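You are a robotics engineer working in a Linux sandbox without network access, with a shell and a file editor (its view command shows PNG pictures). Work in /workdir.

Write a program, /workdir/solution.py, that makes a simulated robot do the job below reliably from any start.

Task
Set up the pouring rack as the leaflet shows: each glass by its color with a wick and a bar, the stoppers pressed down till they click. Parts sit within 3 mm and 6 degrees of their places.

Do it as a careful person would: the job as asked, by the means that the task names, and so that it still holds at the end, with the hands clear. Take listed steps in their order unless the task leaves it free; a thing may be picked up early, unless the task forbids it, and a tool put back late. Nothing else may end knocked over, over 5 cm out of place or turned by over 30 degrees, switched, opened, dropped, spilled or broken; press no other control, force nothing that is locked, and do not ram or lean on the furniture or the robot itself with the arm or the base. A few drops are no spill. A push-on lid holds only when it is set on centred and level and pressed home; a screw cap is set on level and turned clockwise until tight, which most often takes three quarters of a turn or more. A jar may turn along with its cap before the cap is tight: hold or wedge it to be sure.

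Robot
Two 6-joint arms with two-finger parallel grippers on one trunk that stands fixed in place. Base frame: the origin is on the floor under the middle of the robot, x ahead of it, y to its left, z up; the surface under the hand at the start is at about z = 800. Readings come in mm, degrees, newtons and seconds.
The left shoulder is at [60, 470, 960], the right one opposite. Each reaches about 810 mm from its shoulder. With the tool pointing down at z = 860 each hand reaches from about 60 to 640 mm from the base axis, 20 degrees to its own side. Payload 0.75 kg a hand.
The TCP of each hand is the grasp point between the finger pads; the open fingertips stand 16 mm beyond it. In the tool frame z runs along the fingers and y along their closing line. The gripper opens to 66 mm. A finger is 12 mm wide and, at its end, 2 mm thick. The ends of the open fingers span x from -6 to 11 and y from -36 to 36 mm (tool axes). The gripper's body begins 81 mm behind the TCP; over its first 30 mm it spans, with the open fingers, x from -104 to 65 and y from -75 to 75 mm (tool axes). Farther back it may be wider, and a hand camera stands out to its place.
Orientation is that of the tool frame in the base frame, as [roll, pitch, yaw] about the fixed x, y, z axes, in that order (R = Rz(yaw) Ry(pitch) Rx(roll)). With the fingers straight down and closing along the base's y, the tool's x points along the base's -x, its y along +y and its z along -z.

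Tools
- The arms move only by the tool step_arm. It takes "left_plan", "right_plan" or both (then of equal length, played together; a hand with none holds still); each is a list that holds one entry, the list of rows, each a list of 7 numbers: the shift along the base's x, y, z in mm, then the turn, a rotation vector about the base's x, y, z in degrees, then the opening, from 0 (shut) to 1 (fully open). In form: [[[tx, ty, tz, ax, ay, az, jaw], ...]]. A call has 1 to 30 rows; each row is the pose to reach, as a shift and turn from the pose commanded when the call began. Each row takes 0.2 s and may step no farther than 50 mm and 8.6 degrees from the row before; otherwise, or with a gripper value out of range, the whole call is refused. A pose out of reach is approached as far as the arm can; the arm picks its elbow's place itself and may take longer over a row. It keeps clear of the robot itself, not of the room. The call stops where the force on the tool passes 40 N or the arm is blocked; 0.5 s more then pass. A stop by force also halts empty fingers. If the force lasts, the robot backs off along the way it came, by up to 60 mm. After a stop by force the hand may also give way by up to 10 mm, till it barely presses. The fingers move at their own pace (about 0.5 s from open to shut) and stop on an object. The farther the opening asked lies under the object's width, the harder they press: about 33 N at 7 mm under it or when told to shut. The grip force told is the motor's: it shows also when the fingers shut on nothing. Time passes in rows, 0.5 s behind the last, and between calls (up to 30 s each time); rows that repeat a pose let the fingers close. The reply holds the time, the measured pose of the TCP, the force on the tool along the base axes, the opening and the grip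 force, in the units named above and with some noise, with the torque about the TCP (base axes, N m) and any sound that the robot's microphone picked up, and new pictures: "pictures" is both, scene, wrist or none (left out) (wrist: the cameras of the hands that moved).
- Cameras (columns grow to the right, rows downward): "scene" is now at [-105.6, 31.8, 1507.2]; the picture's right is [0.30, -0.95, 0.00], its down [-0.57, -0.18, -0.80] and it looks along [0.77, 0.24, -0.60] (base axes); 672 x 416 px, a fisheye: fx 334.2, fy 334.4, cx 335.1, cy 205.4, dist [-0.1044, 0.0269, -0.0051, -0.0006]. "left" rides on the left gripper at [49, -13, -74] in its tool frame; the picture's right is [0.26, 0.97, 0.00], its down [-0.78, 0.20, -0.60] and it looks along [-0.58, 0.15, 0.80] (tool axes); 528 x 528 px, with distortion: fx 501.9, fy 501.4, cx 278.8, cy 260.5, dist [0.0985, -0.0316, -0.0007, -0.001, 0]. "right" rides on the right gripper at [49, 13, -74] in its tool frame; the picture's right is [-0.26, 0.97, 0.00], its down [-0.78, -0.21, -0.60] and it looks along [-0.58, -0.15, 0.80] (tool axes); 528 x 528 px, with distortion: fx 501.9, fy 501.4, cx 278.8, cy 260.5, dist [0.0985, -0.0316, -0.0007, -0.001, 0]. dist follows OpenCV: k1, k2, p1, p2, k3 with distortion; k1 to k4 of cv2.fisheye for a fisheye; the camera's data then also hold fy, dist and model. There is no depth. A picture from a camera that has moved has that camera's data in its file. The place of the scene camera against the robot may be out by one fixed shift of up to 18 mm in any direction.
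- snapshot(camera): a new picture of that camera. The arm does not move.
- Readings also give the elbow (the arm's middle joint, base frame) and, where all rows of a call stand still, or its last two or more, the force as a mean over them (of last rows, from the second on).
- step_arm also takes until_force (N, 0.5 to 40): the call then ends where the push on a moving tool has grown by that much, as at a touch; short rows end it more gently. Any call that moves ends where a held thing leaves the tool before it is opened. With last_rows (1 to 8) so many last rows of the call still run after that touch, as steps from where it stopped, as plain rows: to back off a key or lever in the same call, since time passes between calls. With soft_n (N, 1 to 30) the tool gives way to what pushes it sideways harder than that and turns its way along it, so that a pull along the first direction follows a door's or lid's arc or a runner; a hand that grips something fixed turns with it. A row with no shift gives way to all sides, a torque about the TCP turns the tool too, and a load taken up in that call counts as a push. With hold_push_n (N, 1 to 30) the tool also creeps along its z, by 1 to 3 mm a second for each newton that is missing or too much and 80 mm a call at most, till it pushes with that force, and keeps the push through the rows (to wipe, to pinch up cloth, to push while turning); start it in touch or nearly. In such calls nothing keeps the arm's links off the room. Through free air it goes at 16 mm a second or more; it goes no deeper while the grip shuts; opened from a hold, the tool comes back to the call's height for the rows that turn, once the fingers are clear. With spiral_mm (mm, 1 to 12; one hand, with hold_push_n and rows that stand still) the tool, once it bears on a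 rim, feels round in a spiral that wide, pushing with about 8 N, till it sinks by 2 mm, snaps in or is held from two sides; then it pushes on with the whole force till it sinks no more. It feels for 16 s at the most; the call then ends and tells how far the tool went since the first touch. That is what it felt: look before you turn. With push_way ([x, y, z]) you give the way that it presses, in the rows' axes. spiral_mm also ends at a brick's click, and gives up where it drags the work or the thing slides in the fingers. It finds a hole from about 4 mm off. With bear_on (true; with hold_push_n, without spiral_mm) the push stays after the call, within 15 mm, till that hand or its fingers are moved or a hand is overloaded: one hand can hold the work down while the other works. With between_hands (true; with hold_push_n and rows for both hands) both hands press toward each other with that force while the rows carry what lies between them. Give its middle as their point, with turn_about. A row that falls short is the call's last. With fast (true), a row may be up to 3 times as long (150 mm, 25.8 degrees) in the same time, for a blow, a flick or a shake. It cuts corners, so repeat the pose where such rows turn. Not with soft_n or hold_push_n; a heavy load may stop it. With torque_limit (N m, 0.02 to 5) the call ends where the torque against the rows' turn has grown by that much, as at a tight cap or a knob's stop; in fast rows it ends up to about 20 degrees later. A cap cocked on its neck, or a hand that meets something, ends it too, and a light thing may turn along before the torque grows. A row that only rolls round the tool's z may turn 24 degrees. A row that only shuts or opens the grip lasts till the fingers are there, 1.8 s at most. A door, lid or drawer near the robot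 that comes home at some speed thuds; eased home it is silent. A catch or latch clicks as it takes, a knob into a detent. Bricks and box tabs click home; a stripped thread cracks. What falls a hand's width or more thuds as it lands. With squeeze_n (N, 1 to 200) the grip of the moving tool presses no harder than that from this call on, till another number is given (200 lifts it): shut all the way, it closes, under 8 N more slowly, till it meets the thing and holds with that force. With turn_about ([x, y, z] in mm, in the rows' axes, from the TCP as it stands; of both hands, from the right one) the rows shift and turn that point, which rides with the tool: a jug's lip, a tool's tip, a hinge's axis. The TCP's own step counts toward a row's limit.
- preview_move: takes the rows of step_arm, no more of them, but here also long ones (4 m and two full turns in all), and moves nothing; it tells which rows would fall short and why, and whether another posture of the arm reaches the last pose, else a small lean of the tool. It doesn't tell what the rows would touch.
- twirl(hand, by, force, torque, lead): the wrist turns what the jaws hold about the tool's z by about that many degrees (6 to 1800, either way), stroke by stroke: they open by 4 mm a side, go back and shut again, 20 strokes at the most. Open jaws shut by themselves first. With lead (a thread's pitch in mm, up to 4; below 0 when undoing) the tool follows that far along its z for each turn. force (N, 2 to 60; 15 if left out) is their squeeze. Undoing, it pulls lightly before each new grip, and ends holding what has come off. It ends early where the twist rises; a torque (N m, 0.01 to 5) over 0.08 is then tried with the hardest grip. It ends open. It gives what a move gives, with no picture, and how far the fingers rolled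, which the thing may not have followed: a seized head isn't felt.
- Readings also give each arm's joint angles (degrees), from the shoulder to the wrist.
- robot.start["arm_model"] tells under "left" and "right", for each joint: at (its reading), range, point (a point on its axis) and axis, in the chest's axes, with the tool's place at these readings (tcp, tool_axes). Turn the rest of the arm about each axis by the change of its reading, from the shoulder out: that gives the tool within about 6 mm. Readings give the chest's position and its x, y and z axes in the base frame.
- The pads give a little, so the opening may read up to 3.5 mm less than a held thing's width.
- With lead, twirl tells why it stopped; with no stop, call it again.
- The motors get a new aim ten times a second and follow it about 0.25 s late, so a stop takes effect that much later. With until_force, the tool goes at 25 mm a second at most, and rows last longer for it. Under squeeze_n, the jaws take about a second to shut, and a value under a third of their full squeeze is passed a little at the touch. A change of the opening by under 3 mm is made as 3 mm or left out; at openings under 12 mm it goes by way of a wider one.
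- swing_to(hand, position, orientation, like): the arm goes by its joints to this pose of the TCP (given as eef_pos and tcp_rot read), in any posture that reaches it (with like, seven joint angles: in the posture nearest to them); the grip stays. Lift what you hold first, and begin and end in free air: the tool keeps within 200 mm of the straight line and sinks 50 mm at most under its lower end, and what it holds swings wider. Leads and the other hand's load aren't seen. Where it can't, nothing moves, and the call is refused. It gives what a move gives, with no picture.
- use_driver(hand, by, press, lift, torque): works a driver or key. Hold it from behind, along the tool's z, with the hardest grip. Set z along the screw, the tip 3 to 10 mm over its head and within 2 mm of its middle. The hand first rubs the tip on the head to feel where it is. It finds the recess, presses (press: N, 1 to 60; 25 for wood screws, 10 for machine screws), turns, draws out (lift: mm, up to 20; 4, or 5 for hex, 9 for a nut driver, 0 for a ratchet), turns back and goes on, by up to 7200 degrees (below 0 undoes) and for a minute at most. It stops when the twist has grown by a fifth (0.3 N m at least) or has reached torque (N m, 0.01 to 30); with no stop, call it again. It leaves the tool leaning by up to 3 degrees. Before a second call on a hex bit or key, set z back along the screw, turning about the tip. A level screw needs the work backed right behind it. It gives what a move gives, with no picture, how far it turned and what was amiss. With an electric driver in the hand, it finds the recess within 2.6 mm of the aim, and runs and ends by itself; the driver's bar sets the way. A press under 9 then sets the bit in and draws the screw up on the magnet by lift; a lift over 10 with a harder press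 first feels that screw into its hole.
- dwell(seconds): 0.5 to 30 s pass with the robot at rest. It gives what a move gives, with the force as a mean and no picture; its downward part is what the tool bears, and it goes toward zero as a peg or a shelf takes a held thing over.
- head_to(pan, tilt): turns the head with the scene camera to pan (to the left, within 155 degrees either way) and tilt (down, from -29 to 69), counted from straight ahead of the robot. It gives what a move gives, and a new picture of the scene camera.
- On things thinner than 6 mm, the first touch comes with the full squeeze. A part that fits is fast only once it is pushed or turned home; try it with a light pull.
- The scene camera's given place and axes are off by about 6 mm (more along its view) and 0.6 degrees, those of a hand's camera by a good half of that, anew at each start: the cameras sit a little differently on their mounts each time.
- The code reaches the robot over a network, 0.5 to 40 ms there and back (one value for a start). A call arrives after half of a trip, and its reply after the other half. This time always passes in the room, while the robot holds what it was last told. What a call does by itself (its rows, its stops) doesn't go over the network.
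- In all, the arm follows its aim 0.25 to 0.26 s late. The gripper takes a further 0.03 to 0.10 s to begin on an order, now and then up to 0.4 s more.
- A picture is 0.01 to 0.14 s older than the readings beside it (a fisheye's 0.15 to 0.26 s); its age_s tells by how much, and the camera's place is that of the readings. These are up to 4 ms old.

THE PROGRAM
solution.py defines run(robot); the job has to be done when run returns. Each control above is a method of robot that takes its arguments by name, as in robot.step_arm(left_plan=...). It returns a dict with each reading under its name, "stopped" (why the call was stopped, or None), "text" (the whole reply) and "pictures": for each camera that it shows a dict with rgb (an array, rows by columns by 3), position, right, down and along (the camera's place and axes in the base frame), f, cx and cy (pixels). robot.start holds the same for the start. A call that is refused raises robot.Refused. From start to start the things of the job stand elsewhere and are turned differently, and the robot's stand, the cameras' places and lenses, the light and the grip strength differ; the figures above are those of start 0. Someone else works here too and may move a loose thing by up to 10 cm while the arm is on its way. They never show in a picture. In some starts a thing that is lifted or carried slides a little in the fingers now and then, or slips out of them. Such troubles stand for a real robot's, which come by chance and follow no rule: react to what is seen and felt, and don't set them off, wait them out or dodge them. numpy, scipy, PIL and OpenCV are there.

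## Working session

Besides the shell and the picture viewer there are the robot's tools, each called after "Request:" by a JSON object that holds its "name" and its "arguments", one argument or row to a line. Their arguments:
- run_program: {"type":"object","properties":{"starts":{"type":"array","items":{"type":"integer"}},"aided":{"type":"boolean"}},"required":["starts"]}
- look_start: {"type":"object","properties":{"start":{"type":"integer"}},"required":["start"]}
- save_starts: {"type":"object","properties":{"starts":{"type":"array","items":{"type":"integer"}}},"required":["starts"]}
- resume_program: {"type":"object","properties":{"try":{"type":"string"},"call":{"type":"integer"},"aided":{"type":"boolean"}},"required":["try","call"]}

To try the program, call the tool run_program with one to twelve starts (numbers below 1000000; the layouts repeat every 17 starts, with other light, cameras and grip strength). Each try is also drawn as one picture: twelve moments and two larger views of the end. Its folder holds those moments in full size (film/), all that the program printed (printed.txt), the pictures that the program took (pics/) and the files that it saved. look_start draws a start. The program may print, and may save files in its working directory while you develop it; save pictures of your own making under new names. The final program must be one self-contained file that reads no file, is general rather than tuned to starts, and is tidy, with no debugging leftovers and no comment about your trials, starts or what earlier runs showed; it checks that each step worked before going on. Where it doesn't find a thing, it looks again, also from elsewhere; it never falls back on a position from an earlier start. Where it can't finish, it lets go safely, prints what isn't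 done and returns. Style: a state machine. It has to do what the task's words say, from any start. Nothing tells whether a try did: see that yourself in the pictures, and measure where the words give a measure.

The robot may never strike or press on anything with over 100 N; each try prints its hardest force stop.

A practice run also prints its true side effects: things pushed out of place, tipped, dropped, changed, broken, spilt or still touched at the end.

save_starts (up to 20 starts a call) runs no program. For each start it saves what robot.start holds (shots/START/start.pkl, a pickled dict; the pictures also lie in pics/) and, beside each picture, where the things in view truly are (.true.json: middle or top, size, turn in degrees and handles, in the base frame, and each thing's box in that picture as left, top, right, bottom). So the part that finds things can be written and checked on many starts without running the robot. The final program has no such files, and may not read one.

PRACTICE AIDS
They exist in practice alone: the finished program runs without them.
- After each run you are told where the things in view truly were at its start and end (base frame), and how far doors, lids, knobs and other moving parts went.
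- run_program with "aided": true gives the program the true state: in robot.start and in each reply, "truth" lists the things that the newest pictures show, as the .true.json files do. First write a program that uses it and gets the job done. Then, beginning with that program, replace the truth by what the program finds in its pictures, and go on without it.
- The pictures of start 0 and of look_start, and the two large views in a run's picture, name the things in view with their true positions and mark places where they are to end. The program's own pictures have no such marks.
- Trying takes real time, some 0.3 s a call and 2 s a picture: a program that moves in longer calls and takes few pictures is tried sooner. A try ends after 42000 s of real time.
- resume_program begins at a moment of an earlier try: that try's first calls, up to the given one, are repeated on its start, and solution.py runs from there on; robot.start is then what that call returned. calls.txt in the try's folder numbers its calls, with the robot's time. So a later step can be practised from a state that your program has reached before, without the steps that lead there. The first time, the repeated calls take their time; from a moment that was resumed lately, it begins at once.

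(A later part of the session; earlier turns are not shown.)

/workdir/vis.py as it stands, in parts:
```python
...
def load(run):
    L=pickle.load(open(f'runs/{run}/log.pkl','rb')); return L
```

```bash
cd /workdir && cat explib.py vis.py rackfit.py mont.py build.py; cat tmp/truth_all.txt | head -80
```

```text
import numpy as np, pickle, cv2
from scipy.spatial.transform import Rotation as Rot
def pose(R, p):
    T=np.eye(4); T[:3,:3]=R; T[:3,3]=p; return T
def rpy(a): return Rot.from_euler('xyz',a,degrees=True).as_matrix()
def rv(v): return Rot.from_rotvec(np.asarray(v,float),degrees=True).as_matrix()
def logr(R): return Rot.from_matrix(R).as_rotvec(degrees=True)
DOWN=np.diag([-1.,1,-1])
def down(yaw=0,pitch=0,roll=0): return rv([0,0,yaw])@rv([0,-pitch,0])@rv([roll,0,0])@DOWN
def campose(p): return pose(np.c_[p['right'],p['down'],p['along']],p['position'])
class Bot:
    def __init__(s,robot):
        s.robot=robot; s.r=robot.start; s.log=[]; s.jaw={'left':1.,'right':1.}
        s.cmd={h:s.tcp(h) for h in ('left','right')}
        s.X={h:np.linalg.inv(s.tcp(h))@campose(s.r['pictures'][h]) for h in ('left','right') if h in s.r.get('pictures',{})}
        s.keep('start',s.r)
    def keep(s,tag,r):
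        s.r=r if 'left_eef_pos' in r else s.r
        s.log.append((tag,{k:v for k,v in r.items()},{h:s.cmd[h].copy() for h in s.cmd}))
        return r
    def tcp(s,h): return pose(rpy(s.r[h+'_tcp_rot']),s.r[h+'_eef_pos'])
    def swing(s,h,T):
        try:
            r=s.robot.swing_to(hand=h,position=[float(x) for x in T[:3,3]],orientation=[float(x) for x in Rot.from_matrix(T[:3,:3]).as_euler('xyz',degrees=True)])
            s.cmd[h]=T.copy(); s.keep('swing',r); return True
        except s.robot.Refused as e:
            print('refused',e); return False
    def rows(s,h,rows,tag='rows',**kw):
        r=s.robot.step_arm(**{h+'_plan':[[[float(x) for x in row] for row in rows]]},**kw)
        row=rows[-1]; s.cmd[h]=pose(rv(row[3:6])@s.cmd[h][:3,:3],s.cmd[h][:3,3]+np.array(row[:3])); s.jaw[h]=row[6]
        s.keep(tag,r)
        if r['stopped']: print('stopped',r['stopped'])
        return r
    def shift(s,h,d,a=(0,0,0),jaw=None,step=30,hold=0,**kw):
        d=np.array(d,float);a=np.array(a,float); jaw=s.jaw[h] if jaw is None else jaw
        n=int(max(1,np.ceil(np.linalg.norm(d)/step),np.ceil(np.linalg.norm(a)/8)))
        rows=[list(d*(i+1)/n)+list(a*(i+1)/n)+[jaw] for i in range(n)]
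        return s.rows(h,rows+[rows[-1]]*hold,**kw)
    def goto(s,h,T,it=2,**kw):
        for i in range(it):
            C=s.cmd[h] if i==0 else s.tcp(h)
            s.shift(h,T[:3,3]-C[:3,3],logr(T[:3,:3]@C[:3,:3].T),**kw)
    def snap(s,c,tag='snap'):
        r=s.robot.snapshot(camera=c); s.keep(tag,r); return r
    def look(s,h,target,dist,R,tag='look'):
        Rc=R@s.X[h][:3,:3]
        C=pose(Rc,np.array(target)-dist*Rc[:,2])
        T=C@np.linalg.inv(s.X[h])
        if s.swing(h,T):
            s.goto(h,T,it=2)
            return s.snap(h,tag)
    def save(s,name='log.pkl'): pickle.dump(s.log,open(name,'wb'))
from kin import *
from scipy import ndimage as ndi
from scipy.optimize import least_squares
inv=np.linalg.inv
def xf(T,P): return np.asarray(P)@T[:3,:3].T+T[:3,3]
def twist(x): return pose(rv(x[3:6]),x[:3])
class Cam:
    def __init__(s,p):
        s.rgb=p['rgb']; s.T=campose(p); u,_,vt=np.linalg.svd(s.T[:3,:3]); s.T[:3,:3]=u@vt
        s.f=np.array([p['f'],p['fy']]); s.c=np.array([p['cx'],p['cy']]); s.d=np.array(p['dist']); s.fish=p['model']=='fisheye'
        s.img=cv2.GaussianBlur(s.rgb.astype(np.float32),(0,0),0.8)
    def pix(s,Q):
        Q=np.asarray(Q,float); z=np.maximum(Q[...,2],1e-3); x=Q[...,0]/z;y=Q[...,1]/z; r2=x*x+y*y; d=s.d
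        if s.fish:
            r=np.sqrt(r2)+1e-9; t=np.arctan(r); t2=t*t; k=t*(1+t2*(d[0]+t2*(d[1]+t2*(d[2]+t2*d[3]))))/r
            u,v=x*k,y*k
        else:
            r2=np.minimum(r2,1.5); k=1+r2*(d[0]+r2*(d[1]+r2*d[4]))
            u=x*k+2*d[2]*x*y+d[3]*(r2+2*x*x); v=y*k+d[2]*(r2+2*y*y)+2*d[3]*x*y
        return np.stack([u,v],-1)*s.f+s.c
    def proj(s,P,T=None): return s.pix(xf(inv(s.T if T is None else T),P))
    def ray(s,uv):
        K=np.array([[s.f[0],0,s.c[0]],[0,s.f[1],s.c[1]],[0,0,1]]); a=np.asarray(uv,float).reshape(-1,1,2)
        n=(cv2.fisheye.undistortPoints(a,K,s.d) if s.fish else cv2.undistortPoints(a,K,s.d)).reshape(-1,2)
        r=np.c_[n,np.ones(len(n))]; return (r/np.linalg.norm(r,axis=1)[:,None]).reshape(np.shape(uv)[:-1]+(3,))
    def hit(s,uv,z,T=None):
        T=s.T if T is None else T; r=s.ray(uv)@T[:3,:3].T
        return T[:3,3]+r*((z-T[2,3])/r[...,2])[...,None]
    def sample(s,uv,img=None):
        img=s.img if img is None else img
        uv=np.asarray(uv,np.float32)
        return cv2.remap(img,uv[...,0],uv[...,1],cv2.INTER_LINEAR,borderMode=cv2.BORDER_CONSTANT,borderValue=0)
    def rect(s,c,half,res,T=None):
        g=np.arange(-half,half+1e-6,res); Y,X=np.meshgrid(-g,-g)
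        return s.sample(s.proj(np.stack([X+c[0],Y+c[1],0*X+c[2]],-1),T))
def load(run):
    L=pickle.load(open(f'runs/{run}/log.pkl','rb')); return L
from vis import *
def circle(c,r,n):
    a=np.arange(n)*2*np.pi/n; u=np.c_[np.cos(a),np.sin(a),0*a]
    return np.array(c)+r*u,u
G0=np.array([48,24.8,79,-79,17,7.95,5.4,95.])
def rack_model(g=G0):
    # rack frame = base frame turned so that x is ahead; returns points, outward normals, kind
    P=[];N=[];Kd=[]
    for sx in(1,-1):
        for sy in(1,-1):
            p,n=circle([sx*g[0],sy*g[0],0],g[1],48);P.append(p);N.append(n);Kd+=[0]*48
    for x in(g[3],g[4]):
        for sy in(1,-1):
            p,n=circle([x,sy*g[2],0],g[5],20);P.append(p);N.append(n);Kd+=[1]*20
    p,n=circle([0,0,0],g[6],16);P.append(p);N.append(n);Kd+=[0]*16
    t=np.linspace(-88,88,23)
    for n in([1,0,0],[-1,0,0],[0,1,0],[0,-1,0]):
        n=np.array(n,float);P.append(n*g[7]+t[:,None]*np.cross(n,[0,0,1]));N.append(np.tile(n,(23,1)));Kd+=[2]*23
    return np.vstack(P),np.vstack(N),np.array(Kd)
def search(cam,T,P,N,Kd,w):
    uv=cam.proj(P,T); tg=cam.proj(P+.1*np.cross(N,[0,0,1]),T)-uv; n=np.c_[tg[:,1],-tg[:,0]]; n/=np.linalg.norm(n,axis=1)[:,None]
    n*=np.sign(((cam.proj(P+.1*N,T)-uv)*n).sum(1))[:,None]
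    s=np.arange(-w-2,w+2.01,.5); q=uv[:,None]+s[None,:,None]*n[:,None]
    pr=cam.sample(q); d=pr[:,4:]-pr[:,:-4]; m=(pr[:,4:]+pr[:,:-4]).sum(-1)/6+10
    sc=np.where((Kd==0)[:,None],d[...,0]*1.5,np.linalg.norm(d,axis=-1))
    ss=s[2:-2]; k=np.argmax(sc[:,1:-1]*np.exp(-.5*(ss[1:-1]/w)**2),1)+1; i=np.arange(len(P))
    a,b,c=sc[i,k-1],sc[i,k],sc[i,k+1]
    off=ss[k]+.5*np.clip(.5*(a-c)/np.minimum(a-2*b+c,-1e-6),-1,1)
    ok=(b>6)&(q.min((1,2))>2)&(q.max((1,2))<525)&(pr[...,0].min(1)>12)&(np.where(Kd==0,pr[:,-1,0],pr[...,0].min(1))>55)
    return uv+off[:,None]*n,n,ok
def coarse(cam,c,T=None):
    im=cam.rect(c,140,2.,T); v=im.sum(-1)>0
    f=cv2.GaussianBlur(im[...,0],(0,0),1); gx=cv2.Sobel(f,5,1,0);gy=cv2.Sobel(f,5,0,1); m=np.hypot(gx,gy)+30
    v=cv2.erode(v.astype(np.uint8),np.ones((7,7))); gx*=v/m;gy*=v/m
    P,N,Kd=rack_model();P=P[Kd==0];N=N[Kd==0]; best=(-1,)
    for sc in np.arange(.94,1.2,.025):
        for a in range(-6,7,2):
            R=rv([0,0,a]);p=P@R.T*sc;n=N@R.T
            tx=np.zeros((101,101),np.float32);ty=tx.copy()
            i=np.round(50-p[:,0]/2).astype(int);j=np.round(50-p[:,1]/2).astype(int)
            tx[i,j]=-n[:,1];ty[i,j]=-n[:,0]
            r=cv2.matchTemplate(gx,tx,cv2.TM_CCORR)+cv2.matchTemplate(gy,ty,cv2.TM_CCORR)
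            k=np.unravel_index(r.argmax(),r.shape)
            if r[k]>best[0]: best=(r[k],p+np.array(c)+[(20-k[0])*2,(20-k[1])*2,0])
    return P+c,cam.proj(best[1],T)
def fit(cam,c,g=G0):
    P,uv=coarse(cam,c)
    T0=cam.T
    x=least_squares(lambda x:np.r_[(cam.proj(P,T0@twist(x))-uv).ravel(),x[3:]*3],np.zeros(6)).x
    P,N,Kd=rack_model(g);P=P+c
    for w in(10,7,4,3,2.5):
        e,n,ok=search(cam,T0@twist(x),P,N,Kd,w)
        if w>3.5: ok&=Kd<2
        res=least_squares(lambda x:((cam.proj(P[ok],T0@twist(x))-e[ok])*n[ok]).sum(1)*np.where(Kd[ok]==2,.3,1),x,loss='cauchy',f_scale=w/6); x=res.x
    return T0@twist(x),(e,n,ok),np.median(np.abs(res.fun))
if __name__=='__main__':
    np.set_printoptions(suppress=True,linewidth=200,precision=2)
    L=load('005_start15'); c=np.array([430,-30,828.]); out=[]
    for i,(t,r,cm) in enumerate(L):
        if t in('cal','lash'):
            h=list(r['pictures'])[0]; cam=Cam(r['pictures'][h]); T,E,m=fit(cam,c)
            out.append((i,h,t,T,E,m))
    pickle.dump(out,open('tmp/fit5.pkl','wb'))
    print([(round(float(o[5]),2),int(o[4][2].sum())) for o in out])
    # geometry
    cams=[Cam(L[o[0]][1]['pictures'][o[1]]) for o in out]
    sel=[k for k,o in enumerate(out) if o[2]=='cal' and o[5]<.5][::2]
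    def f(x):
        P,N,Kd=rack_model(np.r_[48,x[:7]]);P=P+c; R=[]
        for j,k in enumerate(sel):
            e,n,ok=out[k][4]; R.append(((cams[k].proj(P[ok],out[k][3]@twist(x[7+6*j:13+6*j]))-e[ok])*n[ok]).sum(1))
        return np.concatenate(R)
    r=least_squares(f,np.r_[G0[1:],np.zeros(6*len(sel))],loss='cauchy',f_scale=.4,max_nfev=12); print(r.x[:7],np.median(np.abs(r.fun)))
import sys,glob
from PIL import Image, ImageDraw
def mont(fs,out,cols=3,rot=True,size=None):
    ims=[Image.open(f).convert('RGB') for f in fs]
    ims=[i.rotate(180) if rot and i.size[0]==i.size[1] else i for i in ims]
    if size: ims=[i.resize((size,int(size*i.size[1]/i.size[0]))) for i in ims]
    w=max(i.size[0] for i in ims);h=max(i.size[1] for i in ims)
    im=Image.new('RGB',(w*cols,h*((len(ims)+cols-1)//cols)))
    for k,(i,f) in enumerate(zip(ims,fs)):
        ImageDraw.Draw(i).text((4,4),f.split('/')[-1],fill=(255,255,0))
        im.paste(i,((k%cols)*w,(k//cols)*h))
    im.save(out)
if __name__=='__main__':
    mont(sys.argv[3:],sys.argv[1],int(sys.argv[2]))
"""python3 build.py [extra.py ...]  -> solution.py (src/* + extras); also writes lib.py (src/* only)"""
import glob,sys
src=''.join(open(f).read() for f in sorted(glob.glob('src/*.py'))).rstrip()+'\n'
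open('lib.py','w').write(src)
open('solution.py','w').write(src+''.join('\n\n'+open(f).read() for f in sys.argv[1:]))
start 0
    pink votive glass [501.0, 218.0, 841.0] [50.0, 50.0, 65.0] -75.0 0 [808.0, 873.0]
    pouring rack [412.0, 20.0, 814.0] [190.0, 190.0, 28.0] -94.0 0 [800.0, 828.0]
    purple votive glass [501.0, 365.0, 841.0] [50.0, 50.0, 65.0] -116.0 0 [808.0, 873.0]
    scent marker [411.0, -228.0, 857.0] [34.0, 12.0, 99.0] 51.0 0 [808.0, 907.0]
    teal votive glass [503.0, 462.0, 841.0] [50.0, 50.0, 65.0] 114.0 0 [808.0, 873.0]
    votive wick [372.0, 366.0, 857.0] [20.0, 20.0, 99.0] -89.0 0 [808.0, 907.0]
    votive wick [373.0, 288.0, 857.0] [20.0, 20.0, 99.0] -89.0 0 [808.0, 907.0]
    votive wick [374.0, 210.0, 857.0] [20.0, 20.0, 99.0] -89.0 0 [808.0, 907.0]
    wick bar [448.0, -131.0, 811.0] [68.0, 16.0, 12.0] -94.0 6 [801.0, 821.0]
    wick bar [475.0, -205.0, 814.0] [68.0, 16.0, 12.0] 0.0 0 [808.0, 820.0]
    wick bar [489.0, -362.0, 814.0] [68.0, 16.0, 12.0] -18.0 0 [808.0, 820.0]
    wick bar [530.0, -283.0, 814.0] [68.0, 16.0, 12.0] -95.0 0 [808.0, 820.0]
    wick stopper [316.0, -324.0, 807.0] [16.0, 16.0, 15.0] -59.0 0 [800.0, 815.0]
    wick stopper [362.0, -270.0, 815.0] [16.0, 16.0, 15.0] -132.0 0 [808.0, 823.0]
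    wick stopper [394.0, -164.0, 815.0] [16.0, 16.0, 15.0] 47.0 0 [808.0, 823.0]
    yellow votive glass [468.0, 289.0, 841.0] [50.0, 50.0, 65.0] -89.0 0 [808.0, 873.0]
start 1
    pink votive glass [443.0, 85.0, 841.0] [50.0, 50.0, 65.0] 18.0 0 [808.0, 873.0]
    pouring rack [350.0, -74.0, 814.0] [190.0, 190.0, 28.0] -92.0 0 [800.0, 828.0]
    purple votive glass [391.0, 257.0, 841.0] [50.0, 50.0, 65.0] 107.0 0 [808.0, 873.0]
    scent marker [400.0, -531.0, 857.0] [34.0, 12.0, 99.0] -180.0 0 [808.0, 907.0]
    teal votive glass [454.0, 350.0, 841.0] [50.0, 50.0, 65.0] -122.0 0 [808.0, 873.0]
    votive wick [317.0, 240.0, 857.0] [20.0, 20.0, 99.0] -90.0 0 [808.0, 907.0]
    votive wick [317.0, 318.0, 857.0] [20.0, 20.0, 99.0] -90.0 0 [808.0, 907.0]
    votive wick [318.0, 84.0, 857.0] [20.0, 20.0, 99.0] -90.0 0 [808.0, 907.0]
    votive wick [318.0, 162.0, 857.0] [20.0, 20.0, 99.0] -90.0 0 [808.0, 907.0]
    wick bar [399.0, -262.0, 814.0] [68.0, 16.0, 12.0] 11.0 0 [808.0, 820.0]
    wick bar [444.0, -456.0, 814.0] [68.0, 16.0, 12.0] 165.0 0 [808.0, 820.0]
    wick bar [470.0, -369.0, 814.0] [68.0, 16.0, 12.0] 92.0 0 [808.0, 820.0]
    wick bar [481.0, -285.0, 811.0] [68.0, 16.0, 12.0] -79.0 8 [800.0, 821.0]
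    wick stopper [277.0, -360.0, 815.0] [16.0, 16.0, 15.0] -134.0 0 [808.0, 823.0]
    wick stopper [365.0, -201.0, 807.0] [16.0, 16.0, 15.0] 130.0 0 [800.0, 815.0]
    yellow votive glass [413.0, 162.0, 841.0] [50.0, 50.0, 65.0] -90.0 0 [808.0, 873.0]
start 2
    pink votive glass [430.0, 205.0, 841.0] [50.0, 50.0, 65.0] -84.0 0 [808.0, 873.0]
    pouring rack [367.0, 32.0, 814.0] [190.0, 190.0, 28.0] -89.0 0 [800.0, 828.0]
    purple votive glass [442.0, 366.0, 841.0] [50.0, 50.0, 65.0] 30.0 0 [808.0, 873.0]
    scent marker [373.0, -248.0, 857.0] [34.0, 12.0, 99.0] 37.0 0 [808.0, 907.0]
    teal votive glass [432.0, 478.0, 841.0] [50.0, 50.0, 65.0] -38.0 0 [808.0, 873.0]
    votive wick [310.0, 427.0, 857.0] [20.0, 20.0, 99.0] -84.0 0 [808.0, 907.0]
    votive wick [318.0, 350.0, 857.0] [20.0, 20.0, 99.0] -84.0 0 [808.0, 907.0]
    votive wick [327.0, 272.0, 857.0] [20.0, 20.0, 99.0] -84.0 0 [808.0, 907.0]
    votive wick [335.0, 195.0, 857.0] [20.0, 20.0, 99.0] -84.0 0 [808.0, 907.0]
    wick bar [386.0, -128.0, 814.0] [68.0, 16.0, 12.0] -1.0 0 [808.0, 820.0]
    wick bar [395.0, -306.0, 814.0] [68.0, 16.0, 12.0] -7.0 0 [808.0, 820.0]
    wick bar [420.0, -384.0, 814.0] [68.0, 16.0, 12.0] 8.0 0 [808.0, 820.0]
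    wick bar [435.0, -223.0, 814.0] [68.0, 16.0, 12.0] -83.0 0 [808.0, 820.0]
    wick stopper [275.0, -246.0, 815.0] [16.0, 16.0, 15.0] -119.0 0 [808.0, 823.0]
    wick stopper [324.0, -206.0, 815.0] [16.0, 16.0, 15.0] 18.0 0 [808.0, 823.0]
    yellow votive glass [421.0, 283.0, 841.0] [50.0, 50.0, 65.0] -84.0 0 [808.0, 873.0]
start 3
    pink votive glass [480.0, 199.0, 841.0] [50.0, 50.0, 65.0] 107.0 0 [808.0, 873.0]
    pouring rack [374.0, 25.0, 814.0] [190.0, 190.0, 28.0] -87.0 0 [800.0, 828.0]
    purple votive glass [452.0, 362.0, 841.0] [50.0, 50.0, 65.0] -91.0 0 [808.0, 873.0]
    scent marker [352.0, -158.0, 857.0] [34.0, 12.0, 99.0] 132.0 0 [808.0, 907.0]
    teal votive glass [449.0, 442.0, 841.0] [50.0, 50.0, 65.0] 109.0 0 [808.0, 873.0]
    votive wick [323.0, 426.0, 857.0] [20.0, 20.0, 99.0] -88.0 0 [808.0, 907.0]
    votive wick [326.0, 348.0, 857.0] [20.0, 20.0, 99.0] -88.0 0 [808.0, 907.0]
    votive wick [329.0, 271.0, 857.0] [20.0, 20.0, 99.0] -88.0 0 [808.0, 907.0]
    votive wick [333.0, 193.0, 857.0] [20.0, 20.0, 99.0] -88.0 0 [808.0, 907.0]
    wick bar [418.0, -123.0, 811.0] [68.0, 16.0, 12.0] 124.0 9 [800.0, 822.0]
    wick bar [425.0, -265.0, 814.0] [68.0, 16.0, 12.0] 0.0 0 [808.0, 820.0]
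    wick bar [425.0, -205.0, 814.0] [68.0, 16.0, 12.0] 0.0 0 [808.0, 820.0]
    wick bar [453.0, -343.0, 814.0] [68.0, 16.0, 12.0] -168.0 0 [808.0, 820.0]
    wick stopper [289.0, -200.0, 815.0] [16.0, 16.0, 15.0] 86.0 0 [808.0, 823.0]
    wick stopper [322.0, -116.0, 815.0] [16.0, 16.0, 15.0] -90.0 0 [808.0, 823.0]
    yellow votive glass [424.0, 275.0, 841.0] [50.0, 50.0, 65.0] -88.0 0 [808.0, 873.0]
start 4
    bar board [430.0, -420.0, 810.0] [320.0, 205.0, 20.0] -90.0 0 [800.0, 820.0]
    glass board [412.0, 162.0, 804.0] [320.0, 205.0, 8.0] -87.0 0 [800.0, 808.0]
    pink votive glass [491.0, 39.0, 841.0] [50.0, 50.0, 65.0] -77.0 0 [808.0, 873.0]
    pouring rack [430.0, -130.0, 814.0] [190.0, 190.0, 28.0] -90.0 0 [800.0, 828.0]
    purple votive glass [451.0, 220.0, 841.0] [50.0, 50.0, 65.0] -106.0 0 [808.0, 873.0]
    scent marker [389.0, -431.0, 857.0] [34.0, 12.0, 99.0] -38.0 0 [808.0, 907.0]
    teal votive glass [502.0, 310.0, 841.0] [50.0, 50.0, 65.0] 89.0 0 [808.0, 873.0]
    votive wick [357.0, 277.0, 857.0] [20.0, 20.0, 99.0] -87.0 0 [808.0, 907.0]
    votive wick [361.0, 199.0, 857.0] [20.0, 20.0, 99.0] -87.0 0 [808.0, 907.0]
    votive wick [364.0, 121.0, 857.0] [20.0, 20.0, 99.0] -87.0 0 [808.0, 907.0]
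    votive wick [368.0, 43.0, 857.0] [20.0, 20.0, 99.0] -87.0 0 [808.0, 907.0]
```

View /workdir/start0/pics/000_scene.png

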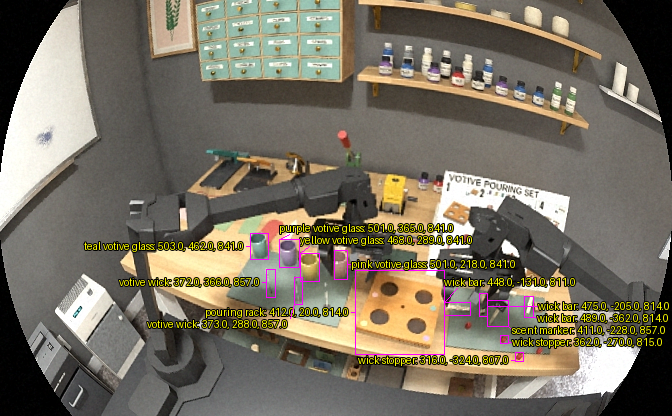

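```bash
cd /workdir && ls runs runs/004_start0 runs/004_start0/pics | head -80; cat exp.py; python3 - <<'E'
import pickle
s=pickle.load(open('shots/0/start.pkl','rb'))
for k,v in s.items():
    if k=='pictures':
        for c,p in v.items(): print(c,{a:(b if a!='rgb' else b.shape) for a,b in p.items()})
    elif k=='text': print(k,len(v))
    else: print(k,v)
E
```

```text
runs:
002_start1
003_start0
004_start0
005_start15
006_start15
007_start15
008_start15

runs/004_start0:
calls.txt
film
film.png
log.pkl
pics
printed.txt
solution.py

runs/004_start0/pics:
000_left.json
000_left.png
000_right.json
000_right.png
000_scene.json
000_scene.png
124_right.json
124_right.png
129_right.json
129_right.png
133_right.json
133_right.png
138_right.json
138_right.png
142_right.json
142_right.png
148_left.json
148_left.png
152_left.json
152_left.png
157_left.json
157_left.png
161_left.json
161_left.png
166_left.json
166_left.png
def run(robot):
    b=Bot(robot)
    try: go(robot,b)
    finally: b.save()
def go(robot,b):
    b.swing('left',pose(down(),[230,400,1100]))
    h='right'
    b.swing(h,pose(down(0,20),[560,-470,1130]) if 0 else pose(down(90,20),[60,60,1100]) if 0 else pose(down(70,30),[440,0,960]))
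    b.keep('dw',robot.dwell(seconds=3))
    for ax in (0,2,3,4):
        st=.2 if ax<3 else .07
        for sg,n in ((1,22),(-1,22)):
            for i in range(n):
                d=np.zeros(6); d[ax]=sg*st
                b.rows(h,[list(d)+[1]],tag=f'a{ax}'); b.log[-1][1].pop('truth',None)
    for i in range(8): b.rows(h,[[0]*6+[1]],tag='zero')
    for i in range(8): b.rows(h,[[0,0,0,0,0,2,1],[0]*6+[1]],tag='wiggle')
    for i in range(8): b.rows(h,[[0,0,3,0,0,0,1],[0]*6+[1]],tag='wigglez')
stopped None
text 718
clock 0.0
left_eef_pos [326.8, 134.9, 1017.6]
left_tcp_rot [179.1, -0.7, 179.9]
left_wrist_force [-0.4, 0.0, 0.1]
left_wrist_torque [0.0, 0.0, 0.0]
left_grip_width 66.0
left_grasp_force 0.0
left_joint angles [51.5, 14.6, 0.0, 78.9, 0.0, 87.7, 51.3]
left_elbow [143.0, 366.1, 1235.1]
right_eef_pos [270.8, -98.8, 1066.7]
right_tcp_rot [-179.1, -0.7, -179.7]
right_wrist_force [-0.1, -0.3, -0.3]
right_wrist_torque [0.01, -0.01, 0.01]
right_grip_width 66.0
right_grasp_force 0.1
right_joint angles [60.3, 14.4, 0.0, 69.7, 0.2, 97.0, 59.9]
right_elbow [126.0, -355.0, 1236.1]
chest position [-0.2, -0.1, 960.1]
chest axes [[1.0, 0.0, 0.0], [0.0, 1.0, 0.0], [0.0, 0.0, 1.0]]
head pan, tilt [17.4, 36.6]
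scene {'position': array([-105.6,   31.8, 1507.2]), 'right': array([ 0.2993, -0.9542,  0.    ]), 'down': array([-0.5689, -0.1785, -0.8028]), 'along': array([ 0.766 ,  0.2403, -0.5962]), 'f': 334.2, 'cx': 335.1, 'cy': 205.4, 'fy': 334.4, 'dist': array([-0.1044,  0.0269, -0.0051, -0.0006]), 'model': 'fisheye', 'age_s': 0.176, 'rgb': (416, 672, 3)}
right {'position': array([ 224.4,  -85.5, 1140.8]), 'right': array([ 0.2494,  0.9682, -0.019 ]), 'down': array([ 0.7842, -0.1905,  0.5907]), 'along': array([ 0.5683, -0.1622, -0.8067]), 'f': 501.9, 'cx': 278.8, 'cy': 260.5, 'fy': 501.4, 'dist': array([ 0.0985, -0.0316, -0.0007, -0.001 ,  0.    ]), 'model': 'radial', 'age_s': 0.092, 'rgb': (528, 528, 3)}
left {'position': array([ 280. ,  121.7, 1091.8]), 'right': array([-0.2546,  0.9668,  0.0184]), 'down': array([0.7831, 0.1951, 0.5906]), 'along': array([ 0.5673,  0.1647, -0.8068]), 'f': 501.9, 'cx': 278.8, 'cy': 260.5, 'fy': 501.4, 'dist': array([ 0.0985, -0.0316, -0.0007, -0.001 ,  0.    ]), 'model': 'radial', 'age_s': 0.099, 'rgb': (528, 528, 3)}
arm_model {'left': {'at': [51.48, 14.58, 0.0, 78.91, -0.02, 87.68, 51.3], 'range': [[-175.0, 175.0], [-104.0, 70.0], [0.0, 0.0], [2.0, 178.0], [-175.0, 175.0], [-105.0, 126.0], [-175.0, 175.0]], 'point': [[60.0, 470.0, -48.0], [60.0, 470.0, 0.0], [60.0, 470.0, 0.0], [142.9, 365.8, 275.4], [267.2, 209.6, 263.2], [329.4, 131.5, 257.1], [328.1, 133.2, 152.3]], 'axis': [[0.0, 0.0, -1.0], [0.7824, 0.6227, 0.0], [0.0, 0.0, 0.0], [0.7824, 0.6227, 0.0], [-0.6216, 0.781, 0.0609], [0.7825, 0.6227, 0.0003], [0.0126, -0.0163, 0.9998]], 'slides': [False, False, False, False, False, False, False], 'tcp': [326.9, 134.8, 57.4], 'tool_axes': [[-0.9999, 0.0023, 0.0118], [0.0025, 0.9999, 0.0162], [-0.0118, 0.0163, -0.9998]]}, 'right': {'at': [60.3, 14.44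, 0.0, 69.66, 0.18, 97.05, 59.95], 'range': [[-175.0, 175.0], [-104.0, 70.0], [0.0, 0.0], [2.0, 178.0], [-175.0, 175.0], [-105.0, 126.0], [-175.0, 175.0]], 'point': [[60.0, -470.0, -48.1], [60.0, -470.0, 0.0], [60.0, -470.0, 0.0], [125.6, -354.9, 275.7], [224.2, -182.1, 296.2], [273.5, -95.7, 306.5], [272.2, -97.4, 201.8]], 'axis': [[0.0, 0.0, 1.0], [-0.8686, 0.4955, 0.0], [0.0, 0.0, 0.0], [-0.8686, 0.4955, 0.0], [0.4929, 0.864, 0.1028], [-0.8688, 0.4952, 0.0031], [-0.0126, -0.0158, -0.9998]], 'slides': [False, False, False, False, False, False, False], 'tcp': [271.0, -98.9, 106.8], 'tool_axes': [[-0.9999, -0.0056, 0.0119], [-0.0057, 0.9999, -0.0157], [-0.0118, -0.0158, -0.9998]]}}
```

```bash
cd /workdir && python3 mont.py tmp/m.png 3 runs/004_start0/pics/1[2-4]?_right.png runs/004_start0/pics/148_left.png && python3 mont.py tmp/m2.png 2 runs/004_start0/pics/1[56]?_left.png; sed -n 80,320p tmp/truth_all.txt | grep -v "votive wick\|votive glass"
```

```text
    wick bar [474.0, -272.0, 811.0] [68.0, 16.0, 12.0] -52.0 9 [800.0, 822.0]
    wick bar [475.0, -475.0, 814.0] [68.0, 16.0, 12.0] 0.0 0 [808.0, 820.0]
    wick bar [475.0, -355.0, 814.0] [68.0, 16.0, 12.0] 0.0 0 [808.0, 820.0]
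    wick bar [511.0, -424.0, 814.0] [68.0, 16.0, 12.0] 137.0 0 [808.0, 820.0]
start 5
    pouring rack [430.0, 20.0, 814.0] [190.0, 190.0, 28.0] -90.0 0 [800.0, 828.0]
    scent marker [484.0, -106.0, 849.0] [34.0, 12.0, 99.0] 124.0 0 [800.0, 899.0]
    wick bar [454.0, -221.0, 814.0] [68.0, 16.0, 12.0] -172.0 0 [808.0, 820.0]
    wick bar [460.0, -175.0, 814.0] [68.0, 16.0, 12.0] -9.0 0 [808.0, 820.0]
    wick bar [474.0, -367.0, 814.0] [68.0, 16.0, 12.0] 163.0 0 [808.0, 820.0]
    wick bar [479.0, -292.0, 814.0] [68.0, 16.0, 12.0] -3.0 0 [808.0, 820.0]
    wick stopper [329.0, -101.0, 807.0] [16.0, 16.0, 15.0] 36.0 0 [800.0, 815.0]
    wick stopper [335.0, -226.0, 815.0] [16.0, 16.0, 15.0] 131.0 0 [808.0, 823.0]
start 6
    pouring rack [420.0, -74.0, 814.0] [190.0, 190.0, 28.0] 7.0 0 [800.0, 828.0]
    scent marker [329.0, -327.0, 857.0] [34.0, 12.0, 99.0] 64.0 0 [808.0, 907.0]
    wick bar [424.0, -431.0, 814.0] [68.0, 16.0, 12.0] -118.0 0 [808.0, 820.0]
    wick bar [472.0, -356.0, 814.0] [68.0, 16.0, 12.0] -1.0 0 [808.0, 820.0]
    wick bar [487.0, -212.0, 814.0] [68.0, 16.0, 12.0] -10.0 0 [808.0, 820.0]
    wick bar [509.0, -312.0, 811.0] [68.0, 16.0, 12.0] -167.0 6 [801.0, 821.0]
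    wick stopper [305.0, -241.0, 807.0] [16.0, 16.0, 15.0] -147.0 90 [797.0, 818.0]
    wick stopper [343.0, -280.0, 815.0] [16.0, 16.0, 15.0] 42.0 0 [808.0, 823.0]
start 7
    pouring rack [435.0, -131.0, 814.0] [190.0, 190.0, 28.0] -91.0 0 [800.0, 828.0]
    scent marker [414.0, -549.0, 857.0] [34.0, 12.0, 99.0] -127.0 0 [808.0, 907.0]
    wick bar [457.0, -440.0, 814.0] [68.0, 16.0, 12.0] 73.0 0 [808.0, 820.0]
    wick bar [475.0, -355.0, 814.0] [68.0, 16.0, 12.0] 0.0 0 [808.0, 820.0]
    wick bar [475.0, -295.0, 814.0] [68.0, 16.0, 12.0] 0.0 0 [808.0, 820.0]
    wick bar [533.0, -515.0, 811.0] [68.0, 16.0, 12.0] -77.0 10 [800.0, 822.0]
    wick stopper [357.0, -248.0, 807.0] [16.0, 16.0, 15.0] -169.0 90 [797.0, 818.0]
    wick stopper [399.0, -361.0, 815.0] [16.0, 16.0, 15.0] 57.0 0 [808.0, 823.0]
start 8
    pouring rack [393.0, -27.0, 814.0] [190.0, 190.0, 28.0] -88.0 0 [800.0, 828.0]
    scent marker [461.0, -420.0, 857.0] [34.0, 12.0, 99.0] 55.0 0 [808.0, 907.0]
    wick bar [408.0, -255.0, 814.0] [68.0, 16.0, 12.0] 3.0 0 [808.0, 820.0]
    wick bar [411.0, -315.0, 814.0] [68.0, 16.0, 12.0] 3.0 0 [808.0, 820.0]
    wick bar [414.0, -375.0, 814.0] [68.0, 16.0, 12.0] 3.0 0 [808.0, 820.0]
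    wick bar [430.0, -183.0, 814.0] [68.0, 16.0, 12.0] -52.0 0 [808.0, 820.0]
    wick stopper [335.0, -326.0, 815.0] [16.0, 16.0, 15.0] -43.0 0 [808.0, 823.0]
    wick stopper [342.0, -178.0, 815.0] [16.0, 16.0, 15.0] -90.0 0 [808.0, 823.0]
start 9
    pouring rack [429.0, -88.0, 814.0] [190.0, 190.0, 28.0] -87.0 0 [800.0, 828.0]
    scent marker [523.0, -244.0, 857.0] [34.0, 12.0, 99.0] 156.0 0 [808.0, 907.0]
    wick bar [452.0, -243.0, 814.0] [68.0, 16.0, 12.0] 19.0 0 [808.0, 820.0]
    wick bar [475.0, -365.0, 814.0] [68.0, 16.0, 12.0] 0.0 0 [808.0, 820.0]
    wick bar [475.0, -305.0, 814.0] [68.0, 16.0, 12.0] 0.0 0 [808.0, 820.0]
    wick bar [486.0, -437.0, 814.0] [68.0, 16.0, 12.0] -167.0 0 [808.0, 820.0]
    wick stopper [357.0, -282.0, 815.0] [16.0, 16.0, 15.0] -81.0 0 [808.0, 823.0]
    wick stopper [403.0, -304.0, 815.0] [16.0, 16.0, 15.0] -67.0 0 [808.0, 823.0]
start 10
    bar board [430.0, -320.0, 810.0] [320.0, 205.0, 20.0] -90.0 0 [800.0, 820.0]
    pouring rack [434.0, -18.0, 814.0] [190.0, 190.0, 28.0] -86.0 0 [800.0, 828.0]
    scent marker [446.0, -185.0, 857.0] [34.0, 12.0, 99.0] -96.0 0 [808.0, 907.0]
    wick bar [475.0, -315.0, 814.0] [68.0, 16.0, 12.0] 0.0 0 [808.0, 820.0]
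    wick bar [475.0, -255.0, 814.0] [68.0, 16.0, 12.0] 0.0 0 [808.0, 820.0]
    wick bar [511.0, -365.0, 814.0] [68.0, 16.0, 12.0] -31.0 0 [808.0, 820.0]
    wick bar [515.0, -202.0, 814.0] [68.0, 16.0, 12.0] -125.0 0 [808.0, 820.0]
    wick stopper [391.0, -245.0, 815.0] [16.0, 16.0, 15.0] 42.0 0 [808.0, 823.0]
start 11
    pouring rack [401.0, -38.0, 814.0] [190.0, 190.0, 28.0] -93.0 0 [800.0, 828.0]
    scent marker [321.0, -271.0, 849.0] [34.0, 12.0, 99.0] 126.0 0 [800.0, 899.0]
    wick bar [458.0, -279.0, 814.0] [68.0, 16.0, 12.0] -8.0 0 [808.0, 820.0]
    wick bar [480.0, -381.0, 814.0] [68.0, 16.0, 12.0] -1.0 0 [808.0, 820.0]
    wick bar [482.0, -321.0, 814.0] [68.0, 16.0, 12.0] -1.0 0 [808.0, 820.0]
    wick bar [484.0, -201.0, 814.0] [68.0, 16.0, 12.0] -1.0 0 [808.0, 820.0]
    wick stopper [320.0, -317.0, 807.0] [16.0, 16.0, 15.0] -169.0 0 [800.0, 815.0]
    wick stopper [345.0, -222.0, 815.0] [16.0, 16.0, 15.0] 70.0 0 [808.0, 823.0]
start 12
    pouring rack [443.0, -32.0, 814.0] [190.0, 190.0, 28.0] -88.0 0 [800.0, 828.0]
    scent marker [413.0, -444.0, 857.0] [34.0, 12.0, 99.0] -1.0 0 [808.0, 907.0]
    wick bar [447.0, -168.0, 814.0] [68.0, 16.0, 12.0] 18.0 0 [808.0, 820.0]
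    wick bar [454.0, -270.0, 814.0] [68.0, 16.0, 12.0] -150.0 0 [808.0, 820.0]
    wick bar [475.0, -315.0, 814.0] [68.0, 16.0, 12.0] 0.0 0 [808.0, 820.0]
    wick bar [479.0, -408.0, 814.0] [68.0, 16.0, 12.0] -172.0 0 [808.0, 820.0]
    wick stopper [315.0, -235.0, 807.0] [16.0, 16.0, 15.0] 19.0 0 [800.0, 815.0]
    wick stopper [375.0, -203.0, 815.0] [16.0, 16.0, 15.0] -90.0 0 [808.0, 823.0]
start 13
    pouring rack [357.0, -19.0, 814.0] [190.0, 190.0, 28.0] -92.0 0 [800.0, 828.0]
    scent marker [384.0, -490.0, 849.0] [34.0, 12.0, 99.0] 79.0 0 [800.0, 899.0]
    wick bar [427.0, -312.0, 814.0] [68.0, 16.0, 12.0] -1.0 0 [808.0, 820.0]
    wick bar [428.0, -394.0, 814.0] [68.0, 16.0, 12.0] 156.0 0 [808.0, 820.0]
    wick bar [447.0, -239.0, 814.0] [68.0, 16.0, 12.0] 158.0 0 [808.0, 820.0]
    wick bar [457.0, -177.0, 814.0] [68.0, 16.0, 12.0] -3.0 0 [808.0, 820.0]
    wick stopper [267.0, -399.0, 807.0] [16.0, 16.0, 15.0] 106.0 90 [797.0, 818.0]
    wick stopper [290.0, -329.0, 815.0] [16.0, 16.0, 15.0] 65.0 0 [808.0, 823.0]
start 14
    pouring rack [405.0, -25.0, 814.0] [190.0, 190.0, 28.0] 7.0 0 [800.0, 828.0]
    scent marker [423.0, -223.0, 857.0] [34.0, 12.0, 99.0] 98.0 0 [808.0, 907.0]
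    wick bar [453.0, -395.0, 814.0] [68.0, 16.0, 12.0] 148.0 0 [808.0, 820.0]
    wick bar [479.0, -257.0, 814.0] [68.0, 16.0, 12.0] -1.0 0 [808.0, 820.0]
    wick bar [484.0, -178.0, 814.0] [68.0, 16.0, 12.0] -13.0 0 [808.0, 820.0]
    wick bar [493.0, -322.0, 814.0] [68.0, 16.0, 12.0] -157.0 0 [808.0, 820.0]
    wick stopper [351.0, -211.0, 815.0] [16.0, 16.0, 15.0] 23.0 0 [808.0, 823.0]
    wick stopper [385.0, -251.0, 815.0] [16.0, 16.0, 15.0] -71.0 0 [808.0, 823.0]
start 15
    pouring rack [430.0, -30.0, 814.0] [190.0, 190.0, 28.0] -90.0 0 [800.0, 828.0]
    scent marker [409.0, -182.0, 857.0] [34.0, 12.0, 99.0] -36.0 0 [808.0, 907.0]
    wick bar [475.0, -375.0, 814.0] [68.0, 16.0, 12.0] 0.0 0 [808.0, 820.0]
    wick bar [475.0, -255.0, 814.0] [68.0, 16.0, 12.0] 0.0 0 [808.0, 820.0]
    wick bar [482.0, -170.0, 811.0] [68.0, 16.0, 12.0] 144.0 12 [800.0, 823.0]
    wick bar [509.0, -323.0, 814.0] [68.0, 16.0, 12.0] -149.0 0 [808.0, 820.0]
    wick stopper [317.0, -333.0, 807.0] [16.0, 16.0, 15.0] -90.0 90 [797.0, 818.0]
    wick stopper [402.0, -230.0, 815.0] [16.0, 16.0, 15.0] -67.0 0 [808.0, 823.0]
start 16
    pouring rack [380.0, -80.0, 814.0] [190.0, 190.0, 28.0] -90.0 0 [800.0, 828.0]
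    scent marker [336.0, -370.0, 857.0] [34.0, 12.0, 99.0] 13.0 0 [808.0, 907.0]
    wick bar [404.0, -430.0, 814.0] [68.0, 16.0, 12.0] -1.0 0 [808.0, 820.0]
    wick bar [405.0, -370.0, 814.0] [68.0, 16.0, 12.0] -1.0 0 [808.0, 820.0]
    wick bar [423.0, -261.0, 814.0] [68.0, 16.0, 12.0] 109.0 0 [808.0, 820.0]
    wick bar [439.0, -325.0, 811.0] [68.0, 16.0, 12.0] -4.0 6 [802.0, 821.0]
    wick stopper [268.0, -419.0, 815.0] [16.0, 16.0, 15.0] 108.0 0 [808.0, 823.0]
    wick stopper [270.0, -318.0, 815.0] [16.0, 16.0, 15.0] -79.0 0 [808.0, 823.0]
```

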